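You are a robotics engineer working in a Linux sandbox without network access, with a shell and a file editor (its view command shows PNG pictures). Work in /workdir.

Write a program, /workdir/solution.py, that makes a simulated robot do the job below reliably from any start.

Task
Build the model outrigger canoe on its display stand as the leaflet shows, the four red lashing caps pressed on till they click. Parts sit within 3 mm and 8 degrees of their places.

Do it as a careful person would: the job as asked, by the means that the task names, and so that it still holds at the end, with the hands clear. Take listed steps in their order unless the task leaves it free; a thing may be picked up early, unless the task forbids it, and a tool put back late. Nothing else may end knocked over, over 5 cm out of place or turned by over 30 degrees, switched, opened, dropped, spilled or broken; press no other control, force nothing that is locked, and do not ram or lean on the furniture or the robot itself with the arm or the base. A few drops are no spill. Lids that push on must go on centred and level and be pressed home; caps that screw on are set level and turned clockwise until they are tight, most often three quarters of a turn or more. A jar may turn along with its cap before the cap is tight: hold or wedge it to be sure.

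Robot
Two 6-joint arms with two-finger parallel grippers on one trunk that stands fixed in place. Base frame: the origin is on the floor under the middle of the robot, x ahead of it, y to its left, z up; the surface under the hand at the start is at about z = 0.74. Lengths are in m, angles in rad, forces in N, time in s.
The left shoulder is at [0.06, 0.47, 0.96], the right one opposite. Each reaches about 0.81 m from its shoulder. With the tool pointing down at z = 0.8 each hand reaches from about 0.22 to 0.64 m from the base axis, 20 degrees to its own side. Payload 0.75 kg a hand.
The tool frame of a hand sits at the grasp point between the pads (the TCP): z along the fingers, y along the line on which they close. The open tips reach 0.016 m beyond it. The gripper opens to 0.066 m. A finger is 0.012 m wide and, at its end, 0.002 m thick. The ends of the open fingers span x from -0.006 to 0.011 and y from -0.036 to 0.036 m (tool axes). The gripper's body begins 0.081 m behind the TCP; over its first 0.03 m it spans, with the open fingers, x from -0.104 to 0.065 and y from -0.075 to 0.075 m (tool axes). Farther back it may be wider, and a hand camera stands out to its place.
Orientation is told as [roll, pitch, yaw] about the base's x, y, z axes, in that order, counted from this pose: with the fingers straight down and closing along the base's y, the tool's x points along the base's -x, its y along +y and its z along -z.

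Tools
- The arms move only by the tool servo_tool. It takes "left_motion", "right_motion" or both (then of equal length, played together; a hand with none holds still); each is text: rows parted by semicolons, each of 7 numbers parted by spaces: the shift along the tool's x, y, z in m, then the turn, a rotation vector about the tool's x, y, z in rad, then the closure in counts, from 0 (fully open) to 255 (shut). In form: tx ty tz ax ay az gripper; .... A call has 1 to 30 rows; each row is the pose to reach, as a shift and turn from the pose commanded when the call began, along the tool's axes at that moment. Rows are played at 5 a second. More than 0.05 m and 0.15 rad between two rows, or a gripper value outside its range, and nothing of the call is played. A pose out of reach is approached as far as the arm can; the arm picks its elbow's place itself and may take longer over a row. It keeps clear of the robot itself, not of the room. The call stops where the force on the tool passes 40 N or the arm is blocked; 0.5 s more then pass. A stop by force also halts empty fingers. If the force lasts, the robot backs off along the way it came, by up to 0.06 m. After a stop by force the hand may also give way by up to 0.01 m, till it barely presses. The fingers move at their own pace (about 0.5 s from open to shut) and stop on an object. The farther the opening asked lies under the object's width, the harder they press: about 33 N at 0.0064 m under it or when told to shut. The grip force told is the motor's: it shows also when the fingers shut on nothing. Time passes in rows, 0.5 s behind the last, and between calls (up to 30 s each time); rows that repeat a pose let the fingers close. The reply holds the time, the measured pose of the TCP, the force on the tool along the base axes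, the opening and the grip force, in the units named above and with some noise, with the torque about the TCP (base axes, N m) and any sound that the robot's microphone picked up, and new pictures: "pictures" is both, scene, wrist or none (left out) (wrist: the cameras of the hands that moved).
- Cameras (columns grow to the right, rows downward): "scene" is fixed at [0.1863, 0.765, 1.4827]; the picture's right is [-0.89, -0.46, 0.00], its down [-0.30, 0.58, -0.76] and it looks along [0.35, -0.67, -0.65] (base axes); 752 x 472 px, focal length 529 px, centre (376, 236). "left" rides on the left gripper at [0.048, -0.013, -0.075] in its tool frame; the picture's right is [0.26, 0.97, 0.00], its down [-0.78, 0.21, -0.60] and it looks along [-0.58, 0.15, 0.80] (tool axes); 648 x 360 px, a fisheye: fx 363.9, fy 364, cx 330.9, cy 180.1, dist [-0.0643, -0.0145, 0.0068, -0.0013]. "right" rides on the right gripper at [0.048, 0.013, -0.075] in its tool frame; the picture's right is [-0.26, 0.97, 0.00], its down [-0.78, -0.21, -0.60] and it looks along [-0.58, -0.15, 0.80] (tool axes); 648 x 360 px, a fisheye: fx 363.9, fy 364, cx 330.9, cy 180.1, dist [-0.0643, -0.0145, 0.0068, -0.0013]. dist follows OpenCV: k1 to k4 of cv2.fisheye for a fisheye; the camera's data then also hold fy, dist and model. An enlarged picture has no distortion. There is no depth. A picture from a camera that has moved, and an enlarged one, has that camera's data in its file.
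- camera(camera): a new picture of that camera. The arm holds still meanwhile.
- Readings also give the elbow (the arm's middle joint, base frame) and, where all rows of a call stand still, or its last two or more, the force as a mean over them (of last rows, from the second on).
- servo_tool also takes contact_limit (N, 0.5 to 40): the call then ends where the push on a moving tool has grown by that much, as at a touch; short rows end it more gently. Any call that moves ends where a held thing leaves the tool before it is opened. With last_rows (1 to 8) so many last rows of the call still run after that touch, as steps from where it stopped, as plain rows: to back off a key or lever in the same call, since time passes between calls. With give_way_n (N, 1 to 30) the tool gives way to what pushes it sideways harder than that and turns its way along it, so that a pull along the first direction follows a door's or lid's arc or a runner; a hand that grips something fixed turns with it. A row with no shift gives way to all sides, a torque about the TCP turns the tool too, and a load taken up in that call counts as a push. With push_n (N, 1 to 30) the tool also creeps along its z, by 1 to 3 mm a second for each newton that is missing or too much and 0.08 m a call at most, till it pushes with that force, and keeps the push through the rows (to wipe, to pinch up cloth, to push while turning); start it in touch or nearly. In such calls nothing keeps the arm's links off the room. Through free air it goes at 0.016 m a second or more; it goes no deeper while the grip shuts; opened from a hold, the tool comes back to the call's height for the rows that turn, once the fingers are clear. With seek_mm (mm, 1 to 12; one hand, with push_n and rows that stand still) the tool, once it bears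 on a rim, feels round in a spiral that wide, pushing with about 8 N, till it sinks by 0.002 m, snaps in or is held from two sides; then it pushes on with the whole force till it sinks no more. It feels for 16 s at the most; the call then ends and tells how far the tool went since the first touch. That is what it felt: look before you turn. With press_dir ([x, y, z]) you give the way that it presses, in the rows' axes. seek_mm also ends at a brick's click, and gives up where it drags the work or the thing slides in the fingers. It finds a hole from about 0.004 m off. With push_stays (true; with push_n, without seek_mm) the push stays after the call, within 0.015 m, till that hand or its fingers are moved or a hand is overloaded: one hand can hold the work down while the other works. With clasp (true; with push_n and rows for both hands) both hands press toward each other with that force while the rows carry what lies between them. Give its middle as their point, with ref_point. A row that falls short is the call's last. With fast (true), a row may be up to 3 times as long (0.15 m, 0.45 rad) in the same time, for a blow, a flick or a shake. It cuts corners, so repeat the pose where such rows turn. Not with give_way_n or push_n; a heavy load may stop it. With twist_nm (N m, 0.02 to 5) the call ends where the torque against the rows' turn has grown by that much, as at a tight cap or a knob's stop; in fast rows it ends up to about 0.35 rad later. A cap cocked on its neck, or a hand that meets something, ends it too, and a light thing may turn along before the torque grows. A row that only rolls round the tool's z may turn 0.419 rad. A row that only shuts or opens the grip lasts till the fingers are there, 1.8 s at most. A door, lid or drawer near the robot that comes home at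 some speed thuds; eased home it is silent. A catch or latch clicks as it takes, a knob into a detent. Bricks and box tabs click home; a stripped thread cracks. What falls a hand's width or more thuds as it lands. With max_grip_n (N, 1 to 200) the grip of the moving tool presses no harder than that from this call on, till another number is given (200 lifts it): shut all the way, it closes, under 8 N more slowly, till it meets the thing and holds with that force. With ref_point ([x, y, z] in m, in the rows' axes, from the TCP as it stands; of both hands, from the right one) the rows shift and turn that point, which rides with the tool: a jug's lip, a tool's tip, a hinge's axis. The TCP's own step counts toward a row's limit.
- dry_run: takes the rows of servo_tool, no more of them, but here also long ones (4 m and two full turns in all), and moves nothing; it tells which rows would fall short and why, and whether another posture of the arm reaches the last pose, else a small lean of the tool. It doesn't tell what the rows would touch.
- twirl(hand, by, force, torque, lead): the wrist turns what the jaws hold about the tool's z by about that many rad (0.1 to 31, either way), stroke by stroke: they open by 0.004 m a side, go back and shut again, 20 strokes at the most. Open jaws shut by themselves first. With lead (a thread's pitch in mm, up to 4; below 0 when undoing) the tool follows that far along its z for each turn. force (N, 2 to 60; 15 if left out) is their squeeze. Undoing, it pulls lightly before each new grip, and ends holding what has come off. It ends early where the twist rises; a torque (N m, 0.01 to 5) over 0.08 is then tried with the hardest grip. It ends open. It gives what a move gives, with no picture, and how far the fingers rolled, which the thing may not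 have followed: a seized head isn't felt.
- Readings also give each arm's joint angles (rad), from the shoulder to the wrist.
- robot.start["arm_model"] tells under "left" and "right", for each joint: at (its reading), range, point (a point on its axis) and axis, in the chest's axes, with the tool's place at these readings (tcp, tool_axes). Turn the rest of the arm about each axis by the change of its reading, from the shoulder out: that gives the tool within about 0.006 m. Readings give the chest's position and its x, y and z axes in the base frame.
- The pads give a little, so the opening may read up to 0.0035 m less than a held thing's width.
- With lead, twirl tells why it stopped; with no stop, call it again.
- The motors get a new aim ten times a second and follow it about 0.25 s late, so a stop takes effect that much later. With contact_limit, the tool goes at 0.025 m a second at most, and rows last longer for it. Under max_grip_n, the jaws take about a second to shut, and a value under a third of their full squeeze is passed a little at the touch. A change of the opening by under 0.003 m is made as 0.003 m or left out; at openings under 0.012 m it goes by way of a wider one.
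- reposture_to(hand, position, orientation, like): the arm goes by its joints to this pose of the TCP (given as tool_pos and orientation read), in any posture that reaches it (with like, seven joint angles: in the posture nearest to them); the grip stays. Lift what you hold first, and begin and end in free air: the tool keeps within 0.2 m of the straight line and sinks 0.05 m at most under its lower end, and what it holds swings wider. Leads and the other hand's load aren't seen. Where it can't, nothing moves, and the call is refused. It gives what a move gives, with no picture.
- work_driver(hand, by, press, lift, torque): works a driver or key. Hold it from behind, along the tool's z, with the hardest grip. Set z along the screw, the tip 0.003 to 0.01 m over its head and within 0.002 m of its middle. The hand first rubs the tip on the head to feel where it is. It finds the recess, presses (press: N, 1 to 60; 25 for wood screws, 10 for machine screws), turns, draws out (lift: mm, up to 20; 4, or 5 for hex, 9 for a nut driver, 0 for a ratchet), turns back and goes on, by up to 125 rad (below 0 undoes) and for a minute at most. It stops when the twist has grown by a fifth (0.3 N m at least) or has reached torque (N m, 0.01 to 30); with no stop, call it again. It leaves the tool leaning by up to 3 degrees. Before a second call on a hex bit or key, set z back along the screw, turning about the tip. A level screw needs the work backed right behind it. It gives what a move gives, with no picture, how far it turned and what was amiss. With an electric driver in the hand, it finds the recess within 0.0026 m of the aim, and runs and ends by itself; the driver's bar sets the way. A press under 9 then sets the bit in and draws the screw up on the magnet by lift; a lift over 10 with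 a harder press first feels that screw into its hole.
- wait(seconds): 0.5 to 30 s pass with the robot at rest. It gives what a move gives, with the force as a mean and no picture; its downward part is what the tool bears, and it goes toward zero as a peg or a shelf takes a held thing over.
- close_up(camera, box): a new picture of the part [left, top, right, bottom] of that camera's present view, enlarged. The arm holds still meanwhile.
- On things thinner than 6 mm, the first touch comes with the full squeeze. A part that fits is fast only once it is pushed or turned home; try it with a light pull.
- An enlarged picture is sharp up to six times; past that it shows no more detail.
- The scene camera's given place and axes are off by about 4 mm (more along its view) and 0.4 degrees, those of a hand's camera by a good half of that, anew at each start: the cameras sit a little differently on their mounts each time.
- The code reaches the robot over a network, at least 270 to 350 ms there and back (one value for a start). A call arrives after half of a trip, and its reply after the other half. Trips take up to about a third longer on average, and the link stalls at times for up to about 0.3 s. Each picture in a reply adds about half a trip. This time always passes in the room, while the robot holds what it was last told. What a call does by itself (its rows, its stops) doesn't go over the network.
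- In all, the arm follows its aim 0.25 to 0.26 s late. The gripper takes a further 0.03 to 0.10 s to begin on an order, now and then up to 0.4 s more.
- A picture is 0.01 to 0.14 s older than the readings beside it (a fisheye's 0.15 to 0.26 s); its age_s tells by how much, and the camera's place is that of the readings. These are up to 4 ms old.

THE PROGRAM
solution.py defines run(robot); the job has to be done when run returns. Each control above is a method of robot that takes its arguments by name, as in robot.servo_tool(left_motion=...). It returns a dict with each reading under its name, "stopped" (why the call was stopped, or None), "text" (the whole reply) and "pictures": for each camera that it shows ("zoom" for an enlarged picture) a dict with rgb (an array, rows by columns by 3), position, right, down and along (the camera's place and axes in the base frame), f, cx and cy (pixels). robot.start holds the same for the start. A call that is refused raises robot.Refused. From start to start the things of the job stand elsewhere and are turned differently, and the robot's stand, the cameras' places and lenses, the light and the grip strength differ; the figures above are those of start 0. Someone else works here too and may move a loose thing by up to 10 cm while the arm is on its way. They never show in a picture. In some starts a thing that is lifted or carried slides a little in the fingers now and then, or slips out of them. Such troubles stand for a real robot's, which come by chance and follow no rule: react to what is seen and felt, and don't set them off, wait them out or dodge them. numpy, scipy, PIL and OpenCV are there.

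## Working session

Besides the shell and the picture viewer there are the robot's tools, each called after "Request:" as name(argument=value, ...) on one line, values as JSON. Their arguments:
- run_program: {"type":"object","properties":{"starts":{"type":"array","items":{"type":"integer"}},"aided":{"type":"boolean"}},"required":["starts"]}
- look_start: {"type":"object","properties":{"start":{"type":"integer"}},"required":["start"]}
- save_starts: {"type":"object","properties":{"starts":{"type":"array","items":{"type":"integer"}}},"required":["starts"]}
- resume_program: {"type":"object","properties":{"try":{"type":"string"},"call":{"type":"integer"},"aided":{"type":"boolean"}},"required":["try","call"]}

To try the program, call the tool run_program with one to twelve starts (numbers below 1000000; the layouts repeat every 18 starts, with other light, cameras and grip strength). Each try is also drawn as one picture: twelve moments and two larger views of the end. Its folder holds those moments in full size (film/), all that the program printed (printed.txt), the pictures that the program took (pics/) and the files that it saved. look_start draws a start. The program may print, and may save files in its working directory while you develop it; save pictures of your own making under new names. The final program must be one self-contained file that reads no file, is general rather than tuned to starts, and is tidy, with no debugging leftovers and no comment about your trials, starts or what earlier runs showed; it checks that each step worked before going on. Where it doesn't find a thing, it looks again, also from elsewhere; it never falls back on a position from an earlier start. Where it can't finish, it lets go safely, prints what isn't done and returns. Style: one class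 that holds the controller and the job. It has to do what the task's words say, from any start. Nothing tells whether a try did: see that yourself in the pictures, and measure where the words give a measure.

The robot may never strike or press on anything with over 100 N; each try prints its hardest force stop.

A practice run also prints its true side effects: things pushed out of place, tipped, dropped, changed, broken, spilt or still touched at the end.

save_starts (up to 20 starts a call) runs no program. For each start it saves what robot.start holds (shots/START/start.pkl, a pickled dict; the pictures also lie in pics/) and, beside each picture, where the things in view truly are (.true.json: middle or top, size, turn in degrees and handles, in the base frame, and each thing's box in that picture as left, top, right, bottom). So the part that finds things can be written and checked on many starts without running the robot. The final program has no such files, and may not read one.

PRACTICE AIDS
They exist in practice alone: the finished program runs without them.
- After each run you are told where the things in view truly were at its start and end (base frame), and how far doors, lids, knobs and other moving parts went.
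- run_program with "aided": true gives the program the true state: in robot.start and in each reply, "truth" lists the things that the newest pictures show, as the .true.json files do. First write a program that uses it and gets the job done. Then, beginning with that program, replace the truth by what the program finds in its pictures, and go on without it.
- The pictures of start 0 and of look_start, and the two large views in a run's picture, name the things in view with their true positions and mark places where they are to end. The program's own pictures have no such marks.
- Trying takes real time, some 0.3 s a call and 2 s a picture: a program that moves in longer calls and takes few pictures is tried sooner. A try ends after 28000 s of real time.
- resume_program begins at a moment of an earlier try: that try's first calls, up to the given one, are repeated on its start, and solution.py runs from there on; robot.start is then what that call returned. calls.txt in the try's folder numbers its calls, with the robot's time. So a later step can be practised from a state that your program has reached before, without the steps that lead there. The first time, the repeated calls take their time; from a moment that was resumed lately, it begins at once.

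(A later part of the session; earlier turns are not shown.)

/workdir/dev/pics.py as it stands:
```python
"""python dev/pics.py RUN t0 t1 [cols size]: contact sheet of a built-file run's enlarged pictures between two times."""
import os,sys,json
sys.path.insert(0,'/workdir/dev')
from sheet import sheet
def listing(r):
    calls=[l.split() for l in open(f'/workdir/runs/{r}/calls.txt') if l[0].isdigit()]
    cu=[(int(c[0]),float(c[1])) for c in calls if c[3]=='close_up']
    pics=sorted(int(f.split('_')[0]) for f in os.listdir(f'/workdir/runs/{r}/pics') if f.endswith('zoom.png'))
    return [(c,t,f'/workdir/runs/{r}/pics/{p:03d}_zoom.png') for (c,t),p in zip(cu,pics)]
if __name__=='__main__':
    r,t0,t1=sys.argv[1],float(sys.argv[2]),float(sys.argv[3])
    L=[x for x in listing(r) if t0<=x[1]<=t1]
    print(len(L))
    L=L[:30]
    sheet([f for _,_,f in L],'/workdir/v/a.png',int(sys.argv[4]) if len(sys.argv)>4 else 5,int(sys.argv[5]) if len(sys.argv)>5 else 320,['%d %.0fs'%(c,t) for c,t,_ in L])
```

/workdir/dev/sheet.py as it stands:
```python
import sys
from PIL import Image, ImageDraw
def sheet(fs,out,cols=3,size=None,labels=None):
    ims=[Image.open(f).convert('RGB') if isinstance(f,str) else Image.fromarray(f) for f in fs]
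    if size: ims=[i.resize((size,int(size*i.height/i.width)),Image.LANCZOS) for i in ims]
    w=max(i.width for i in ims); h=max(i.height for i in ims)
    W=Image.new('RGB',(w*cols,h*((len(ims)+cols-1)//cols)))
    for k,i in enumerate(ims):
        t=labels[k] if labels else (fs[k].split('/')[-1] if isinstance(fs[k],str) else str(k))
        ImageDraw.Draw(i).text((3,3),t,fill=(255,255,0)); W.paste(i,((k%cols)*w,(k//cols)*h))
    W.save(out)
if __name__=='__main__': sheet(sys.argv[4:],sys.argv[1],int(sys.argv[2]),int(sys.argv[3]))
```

```bash
cd /workdir; export OMP_NUM_THREADS=1 OPENBLAS_NUM_THREADS=1 PYTHONPATH=$PYTHONPATH:/workdir/dev; cmp solution.py dev/solution_066.py && echo same; timeout 60 python dev/ends.py 063 118 119 120 121 129; cp v/a.png v/b.png; timeout 60 python dev/ends.py 066 122 123 124 125; cat > /tmp/t.txt <<'E'
118 truly, at the end (base frame, m): canoe display stand middle [0.393, 0.02, 0.758], turned -92.0 degrees; canoe hull middle [0.448, 0.019, 0.791], turned -91.0 degrees; outrigger float middle [0.331, 0.022, 0.791], turned -91.0 degrees; outrigger boom middle [0.388, -0.065, 0.811], turned 89.0 degrees; outrigger boom middle [0.392, 0.105, 0.811], turned -91.0 degrees; canoe seat middle [0.45, 0.066, 0.799], turned -91.0 degrees; canoe seat middle [0.448, 0.019, 0.799], turned -91.0 degrees; canoe seat middle [0.447, -0.027, 0.799], turned -91.0 degrees; bamboo platform middle [0.39, 0.02, 0.821], turned 89.0 degrees; tiki figure middle [0.391, 0.057, 0.845], turned -89.0 degrees; little drum middle [0.39, -0.016, 0.836], turned 162.0 degrees; carved prow middle [0.453, 0.225, 0.809], turned -91.0 degrees; tall stern post middle [0.444, -0.173, 0.833], turned -91.0 degrees; paddle middle [0.383, -0.108, 0.809], turned -92.0 degrees; paddle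 middle [0.391, 0.148, 0.809], turned 88.0 degrees; large beige sail middle [0.451, 0.099, 0.915], turned -91.0 degrees
119 truly, at the end (base frame, m): canoe display stand middle [0.389, 0.009, 0.758], turned 88.0 degrees; canoe hull middle [0.333, 0.011, 0.791], turned -92.0 degrees; outrigger float middle [0.45, 0.006, 0.791], turned -92.0 degrees; outrigger boom middle [0.395, 0.094, 0.811], turned 88.0 degrees; outrigger boom middle [0.388, -0.076, 0.811], turned 88.0 degrees; canoe seat middle [0.334, 0.011, 0.799], turned -92.0 degrees; canoe seat middle [0.335, 0.057, 0.799], turned 88.0 degrees; canoe seat middle [0.332, -0.035, 0.799], turned -92.0 degrees; bamboo platform middle [0.392, 0.009, 0.821], turned 88.0 degrees; tiki figure middle [0.39, -0.027, 0.845], turned 86.0 degrees; little drum middle [0.394, 0.045, 0.836], turned -56.0 degrees; carved prow middle [0.325, -0.195, 0.809], turned 88.0 degrees; tall stern post middle [0.34, 0.203, 0.833], turned 88.0 degrees; paddle middle [0.399, 0.138, 0.809], turned 87.0 degrees; paddle middle [0.39, -0.119, 0.809], turned -94.0 degrees; large beige sail middle [0.33, -0.069, 0.915], turned 88.0 degrees
120 truly, at the end (base frame, m): canoe display stand middle [0.394, -0.026, 0.758], turned -95.0 degrees; canoe hull middle [0.448, -0.03, 0.791], turned -94.0 degrees; outrigger float middle [0.333, -0.021, 0.791], turned -95.0 degrees; outrigger boom middle [0.383, -0.11, 0.811], turned 85.0 degrees; outrigger boom middle [0.397, 0.059, 0.811], turned 85.0 degrees; canoe seat middle [0.445, -0.076, 0.799], turned -94.0 degrees; canoe seat middle [0.448, -0.03, 0.799], turned -94.0 degrees; canoe seat middle [0.451, 0.016, 0.799], turned 86.0 degrees; bamboo platform middle [0.39, -0.025, 0.821],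 turned -94.0 degrees; tiki figure middle [0.392, 0.01, 0.845], turned -95.0 degrees; little drum middle [0.387, -0.061, 0.836], turned 73.0 degrees; carved prow middle [0.463, 0.175, 0.809], turned -94.0 degrees; tall stern post middle [0.434, -0.222, 0.833], turned -94.0 degrees; paddle middle [0.398, 0.104, 0.809], turned 85.0 degrees; paddle middle [0.379, -0.153, 0.809], turned -95.0 degrees; large beige sail middle [0.454, 0.05, 0.915], turned -94.0 degrees
121 truly, at the end (base frame, m): canoe display stand middle [0.386, 0.035, 0.758], turned -92.0 degrees; canoe hull middle [0.439, 0.033, 0.791], turned -92.0 degrees; outrigger float middle [0.324, 0.036, 0.791], turned 88.0 degrees; outrigger boom middle [0.379, -0.05, 0.811], turned -92.0 degrees; outrigger boom middle [0.384, 0.12, 0.811], turned 89.0 degrees; canoe seat middle [0.439, 0.033, 0.799], turned -92.0 degrees; canoe seat middle [0.438, -0.013, 0.799], turned -91.0 degrees; canoe seat middle [0.44, 0.079, 0.799], turned -92.0 degrees; bamboo platform middle [0.381, 0.035, 0.821], turned 89.0 degrees; tiki figure middle [0.382, 0.071, 0.845], turned -91.0 degrees; little drum middle [0.38, 0.0, 0.836], turned 100.0 degrees; carved prow middle [0.444, 0.239, 0.809], turned -92.0 degrees; tall stern post middle [0.434, -0.159, 0.833], turned -92.0 degrees; paddle middle [0.376, -0.093, 0.809], turned -92.0 degrees; paddle middle [0.384, 0.163, 0.809], turned -92.0 degrees; large beige sail middle [0.442, 0.113, 0.915], turned -92.0 degrees
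129 truly, at the end (base frame, m): canoe display stand middle [0.382, 0.038, 0.758], turned -88.0 degrees; canoe hull middle [0.436, 0.041, 0.791], turned -88.0 degrees; outrigger float middle [0.32, 0.035, 0.791], turned -88.0 degrees; outrigger boom middle [0.381, -0.047, 0.811], turned -88.0 degrees; outrigger boom middle [0.374, 0.123, 0.811], turned 93.0 degrees; canoe seat middle [0.438, -0.006, 0.799], turned 92.0 degrees; canoe seat middle [0.436, 0.04, 0.799], turned -88.0 degrees; canoe seat middle [0.434, 0.087, 0.799], turned 92.0 degrees; bamboo platform middle [0.378, 0.038, 0.821], turned 93.0 degrees; tiki figure middle [0.376, 0.074, 0.845], turned -87.0 degrees; little drum middle [0.379, 0.002, 0.836], turned -114.0 degrees; carved prow middle [0.429, 0.246, 0.809], turned -88.0 degrees; tall stern post middle [0.443, -0.152, 0.833], turned -88.0 degrees; paddle middle [0.372, 0.165, 0.809], turned 91.0 degrees; paddle middle [0.383, -0.087, 0.809], turned -88.0 degrees; large beige sail middle [0.433, 0.121, 0.915], turned -88.0 degrees
122 truly, at the end (base frame, m): canoe display stand middle [0.388, 0.011, 0.758], turned -89.0 degrees; canoe hull middle [0.442, 0.012, 0.791], turned -89.0 degrees; outrigger float middle [0.326, 0.009, 0.791], turned -88.0 degrees; outrigger boom middle [0.382, 0.095, 0.811], turned -88.0 degrees; outrigger boom middle [0.386, -0.074, 0.811], turned 91.0 degrees; canoe seat middle [0.441, 0.058, 0.799], turned -89.0 degrees; canoe seat middle [0.442, 0.012, 0.799], turned -89.0 degrees; canoe seat middle [0.443, -0.034, 0.799], turned -88.0 degrees; bamboo platform middle [0.385, 0.01, 0.821], turned 91.0 degrees; tiki figure middle [0.384, 0.045, 0.845], turned -88.0 degrees; little drum middle [0.386, -0.026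, 0.836], turned 121.0 degrees; carved prow middle [0.438, 0.218, 0.809], turned -89.0 degrees; tall stern post middle [0.446, -0.18, 0.833], turned -89.0 degrees; paddle middle [0.379, 0.139, 0.809], turned -88.0 degrees; paddle middle [0.383, -0.12, 0.809], turned -87.0 degrees; large beige sail middle [0.44, 0.092, 0.915], turned -89.0 degrees
123 truly, at the end (base frame, m): canoe display stand middle [0.39, 0.014, 0.758], turned -88.0 degrees; canoe hull middle [0.445, 0.015, 0.791], turned 92.0 degrees; outrigger float middle [0.328, 0.011, 0.791], turned -88.0 degrees; outrigger boom middle [0.384, 0.099, 0.811], turned 92.0 degrees; outrigger boom middle [0.39, -0.071, 0.811], turned -88.0 degrees; canoe seat middle [0.443, 0.061, 0.799], turned -88.0 degrees; canoe seat middle [0.446, -0.031, 0.799], turned 92.0 degrees; canoe seat middle [0.445, 0.015, 0.799], turned -88.0 degrees; bamboo platform middle [0.387, 0.014, 0.821], turned -88.0 degrees; tiki figure middle [0.385, 0.05, 0.845], turned -88.0 degrees; little drum middle [0.388, -0.021, 0.836], turned -50.0 degrees; carved prow middle [0.439, 0.221, 0.809], turned -88.0 degrees; tall stern post middle [0.452, -0.177, 0.833], turned -88.0 degrees; paddle middle [0.378, 0.143, 0.809], turned 91.0 degrees; paddle middle [0.389, -0.114, 0.809], turned 92.0 degrees; large beige sail middle [0.442, 0.095, 0.915], turned -88.0 degrees
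124 truly, at the end (base frame, m): canoe display stand middle [0.389, -0.024, 0.758], turned -89.0 degrees; canoe hull middle [0.442, -0.023, 0.791], turned -89.0 degrees; outrigger float middle [0.327, -0.024, 0.791], turned -89.0 degrees; outrigger boom middle [0.383, 0.062, 0.811], turned -89.0 degrees; outrigger boom middle [0.385, -0.108, 0.811], turned 91.0 degrees; canoe seat middle [0.441, -0.023, 0.799], turned -89.0 degrees; canoe seat middle [0.442, -0.069, 0.799], turned 91.0 degrees; canoe seat middle [0.441, 0.024, 0.799], turned 91.0 degrees; bamboo platform middle [0.384, -0.023, 0.821], turned -89.0 degrees; tiki figure middle [0.384, 0.013, 0.845], turned -89.0 degrees; little drum middle [0.384, -0.06, 0.836], turned 164.0 degrees; carved prow middle [0.439, 0.183, 0.809], turned -89.0 degrees; tall stern post middle [0.445, -0.215, 0.833], turned -89.0 degrees; paddle middle [0.382, 0.104, 0.809], turned 90.0 degrees; paddle middle [0.384, -0.15, 0.809], turned 91.0 degrees; large beige sail middle [0.44, 0.057, 0.915], turned -89.0 degrees
125 truly, at the end (base frame, m): canoe display stand middle [0.394, 0.032, 0.758], turned -92.0 degrees; canoe hull middle [0.447, 0.03, 0.791], turned -92.0 degrees; outrigger float middle [0.332, 0.034, 0.791], turned -92.0 degrees; outrigger boom middle [0.387, -0.053, 0.811], turned -92.0 degrees; outrigger boom middle [0.392, 0.117, 0.811], turned -92.0 degrees; canoe seat middle [0.449, 0.076, 0.799], turned -92.0 degrees; canoe seat middle [0.446, -0.016, 0.799], turned 88.0 degrees; canoe seat middle [0.447, 0.03, 0.799], turned 88.0 degrees; bamboo platform middle [0.39, 0.032, 0.821], turned -92.0 degrees; tiki figure middle [0.392, 0.068, 0.845], turned -91.0 degrees; little drum middle [0.389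, -0.004, 0.836], turned 108.0 degrees; carved prow middle [0.453, 0.236, 0.809], turned -92.0 degrees; tall stern post middle [0.441, -0.163, 0.833], turned -92.0 degrees; paddle middle [0.393, 0.16, 0.809], turned -91.0 degrees; paddle middle [0.383, -0.096, 0.809], turned -93.0 degrees; large beige sail middle [0.45, 0.11, 0.915], turned -92.0 degrees
E
timeout 60 python dev/tol.py /tmp/t.txt | cut -c1-260
```

```text
same
118 15 worst: [('seat', [-1.5, 1.8, 0.0]), ('post', [-0.4, 2.0, 0.0]), ('beige sail', [-0.5, 1.9, 0.0])] turn (3.0, 'figure')
119 15 worst: [('post', [-0.0, 2.4, 0.0]), ('prow', [-0.3, 2.1, 0.0]), ('hull', [-0.2, 2.0, 0.0])] turn (2.0, 'paddle')
120 15 worst: [('paddle', [-1.9, -0.2, 0.0]), ('post', [0.3, 1.3, 0.0]), ('paddle', [-0.2, 1.0, 0.0])] turn (1.0, 'seat')
121 15 worst: [('prow', [0.5, -1.7, 0.0]), ('seat', [0.5, -1.2, 0.0]), ('drum', [-0.8, -1.0, 0.0])] turn (1.0, 'seat')
129 15 worst: [('paddle', [-3.1, 2.2, 0.0]), ('paddle', [0.7, 0.9, 0.0]), ('beige sail', [-1.0, 0.1, 0.0])] turn (1.0, 'platform')
122 15 worst: [('paddle', [2.9, -1.7, 0.0]), ('figure', [1.9, 0.7, 0.0]), ('drum', [1.0, 1.2, 0.0])] turn (2.0, 'paddle')
123 15 worst: [('paddle', [-1.3, -1.7, 0.0]), ('prow', [0.7, 1.8, 0.0]), ('post', [1.0, 1.6, 0.0])] turn (1.0, 'paddle')
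124 15 worst: [('paddle', [-2.1, -0.8, 0.0]), ('seat', [-0.3, -2.0, 0.0]), ('beige sail', [-0.3, -1.9, 0.0])] turn (1.0, 'paddle')
125 15 worst: [('prow', [0.2, -1.8, 0.0]), ('post', [1.3, -0.6, 0.0]), ('hull', [0.2, -1.0, 0.0])] turn (1.0, 'paddle')
```

View /workdir/v/a.png

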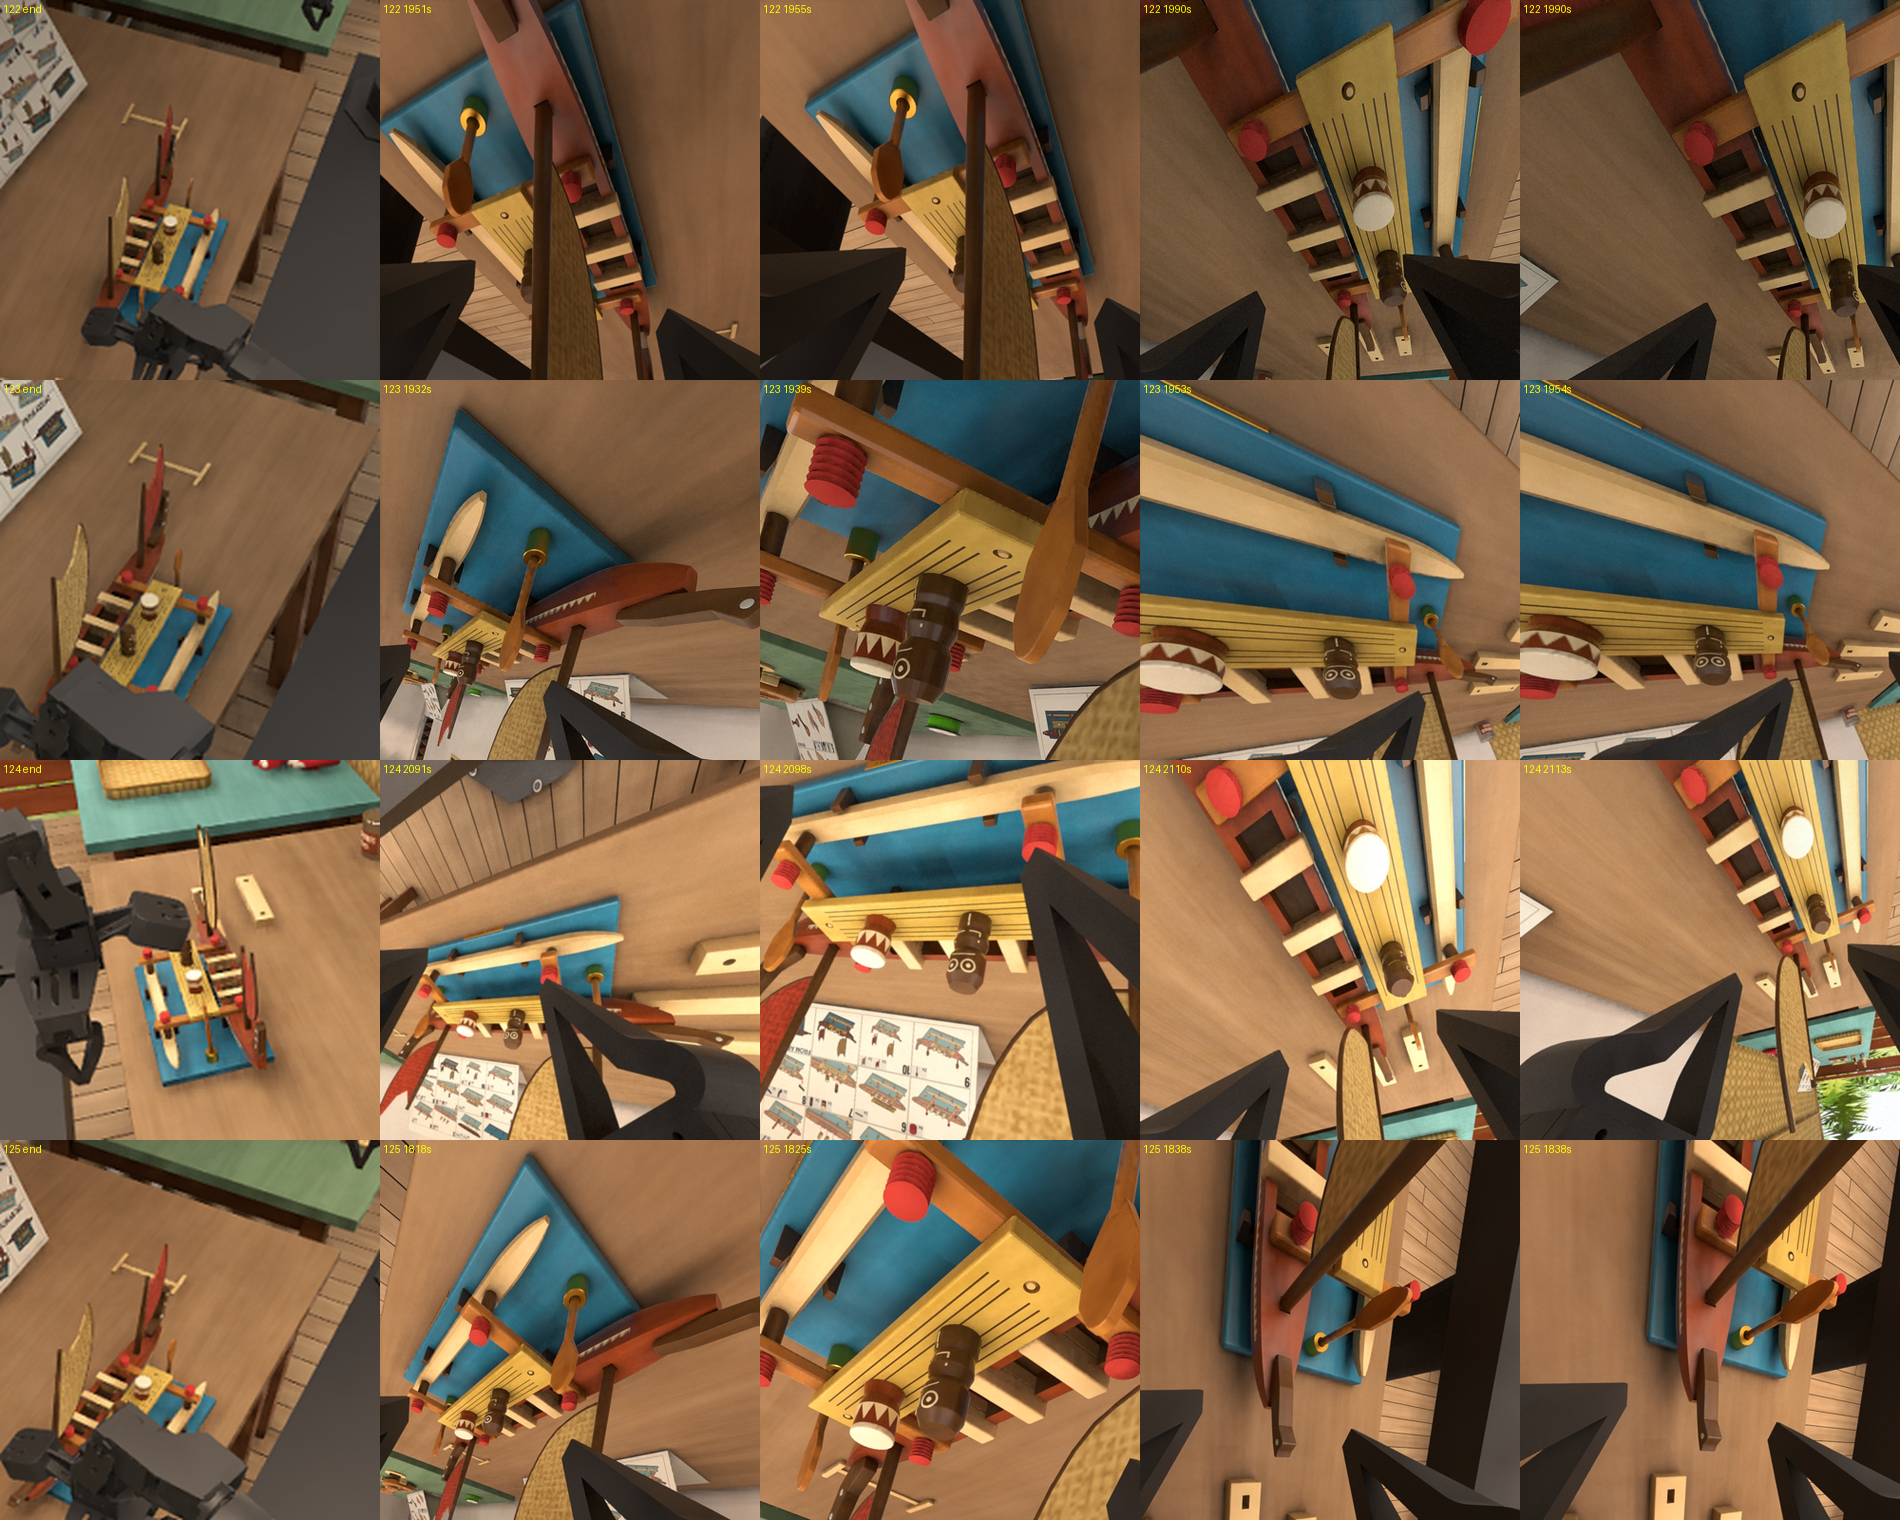

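View /workdir/v/b.png

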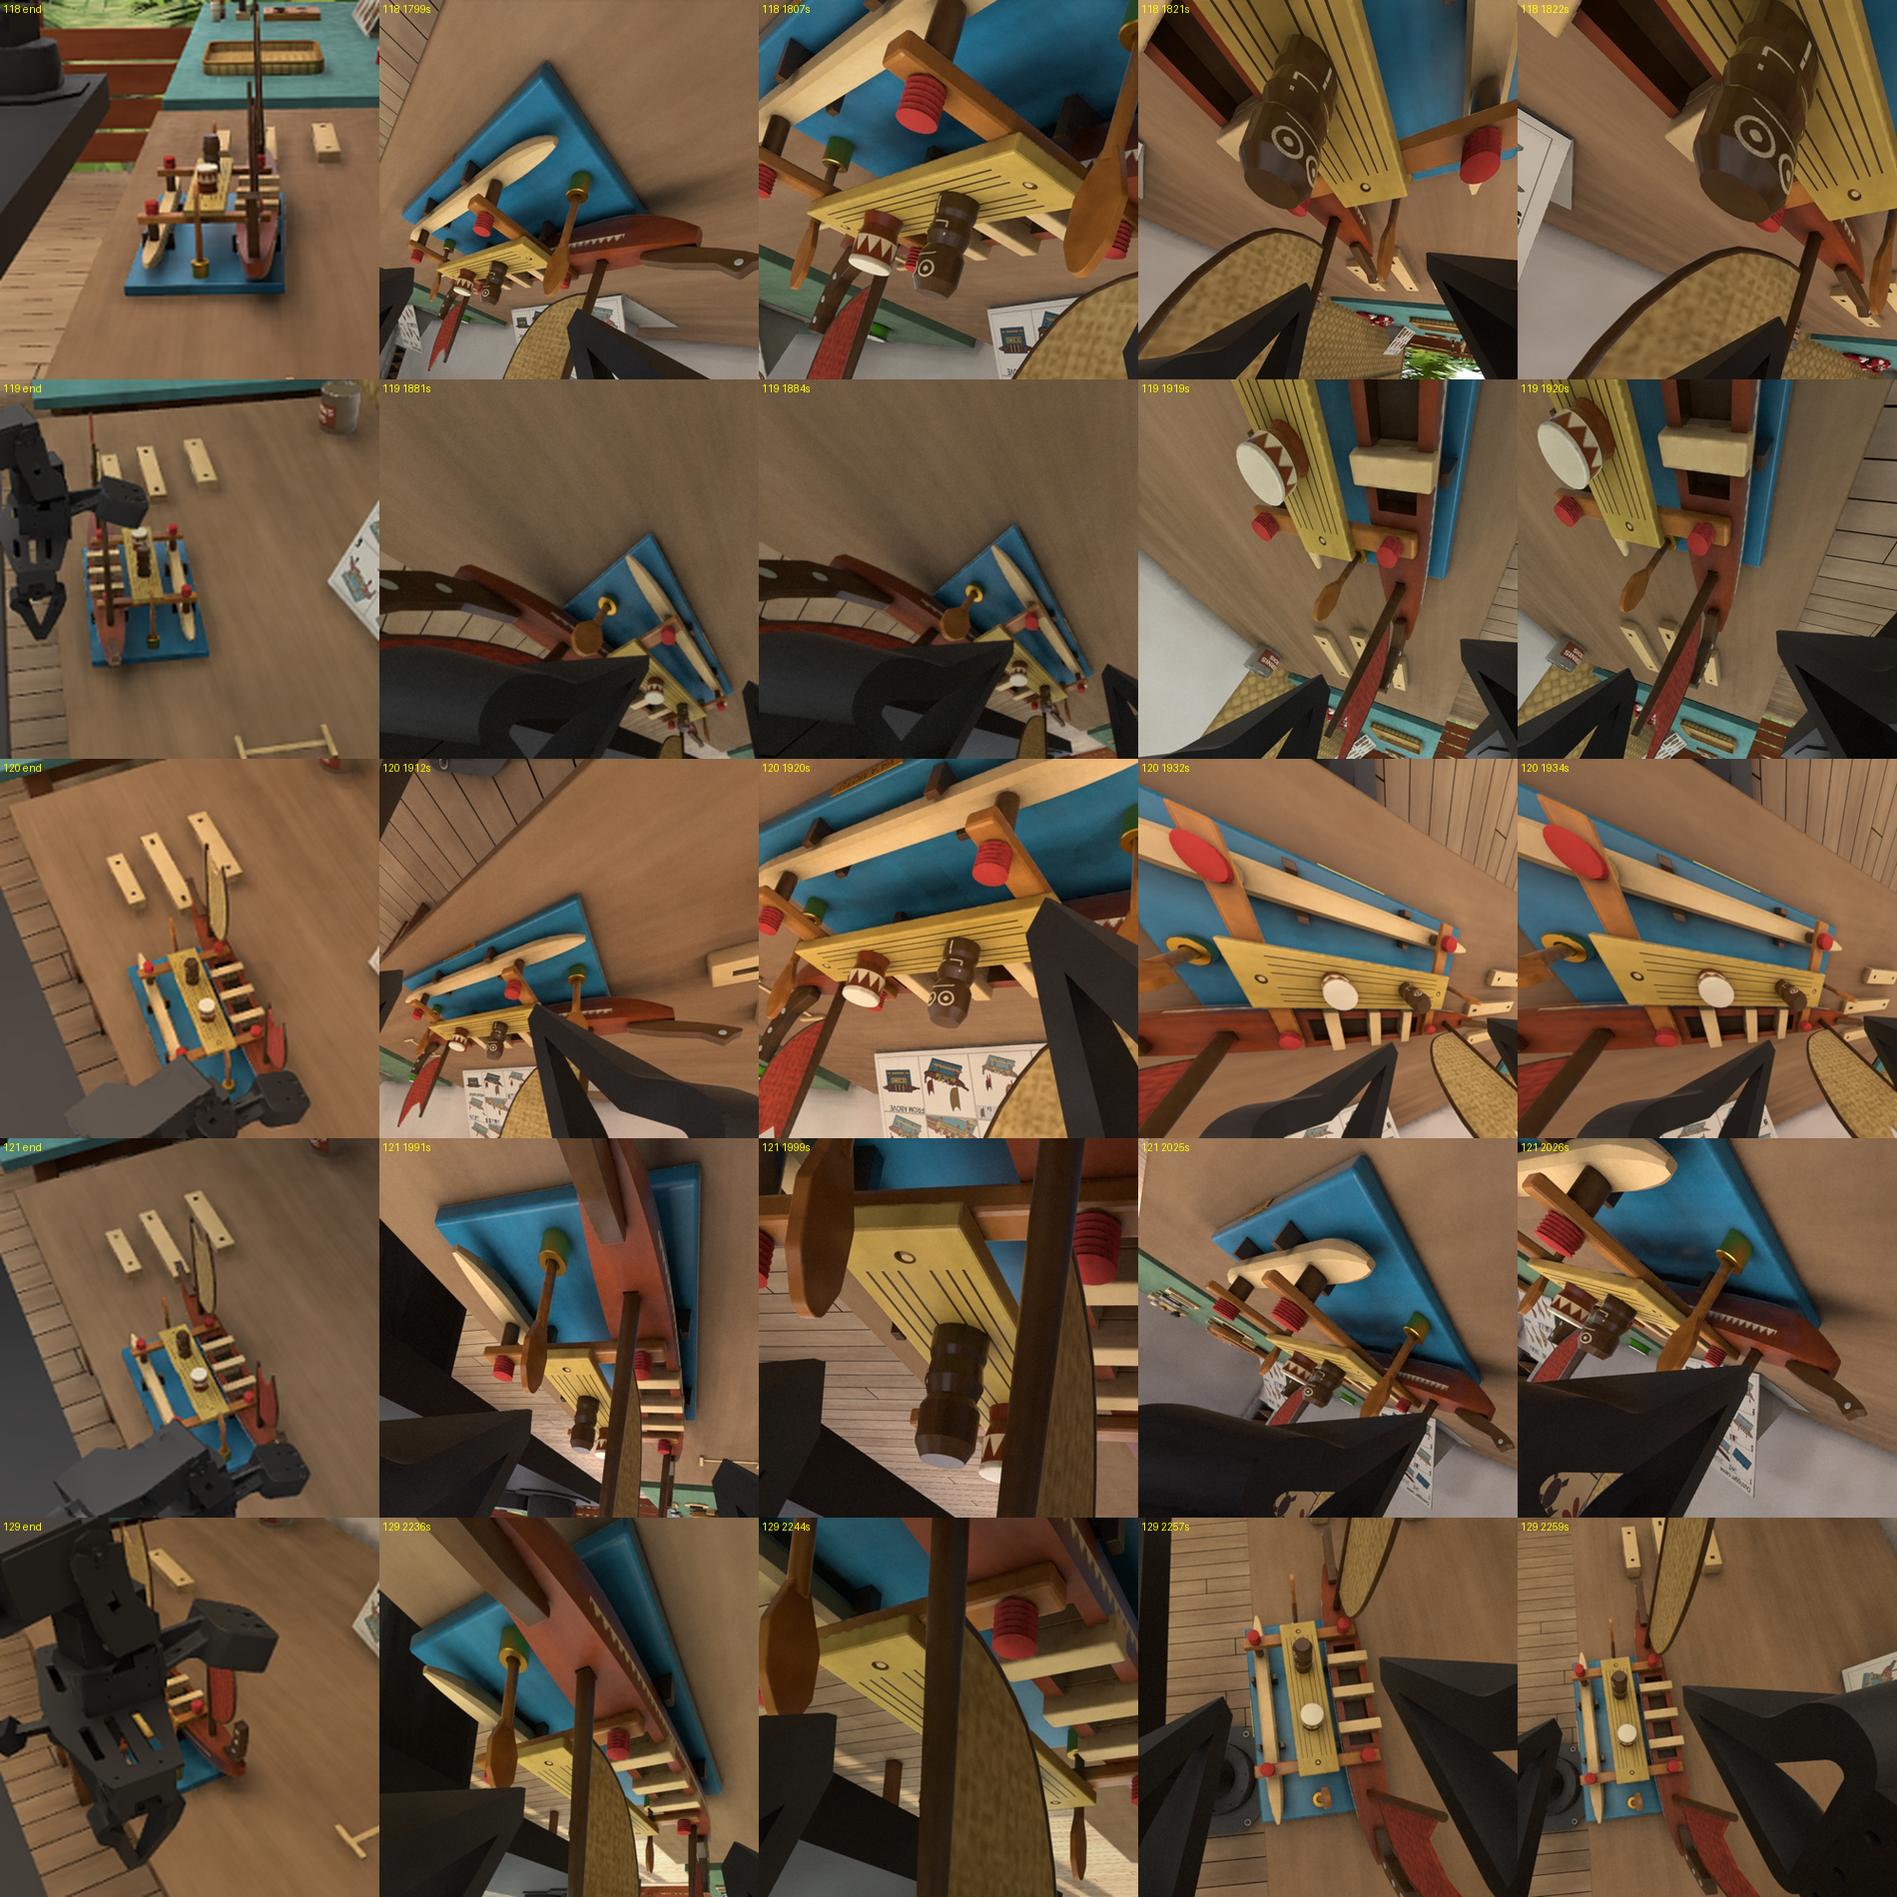

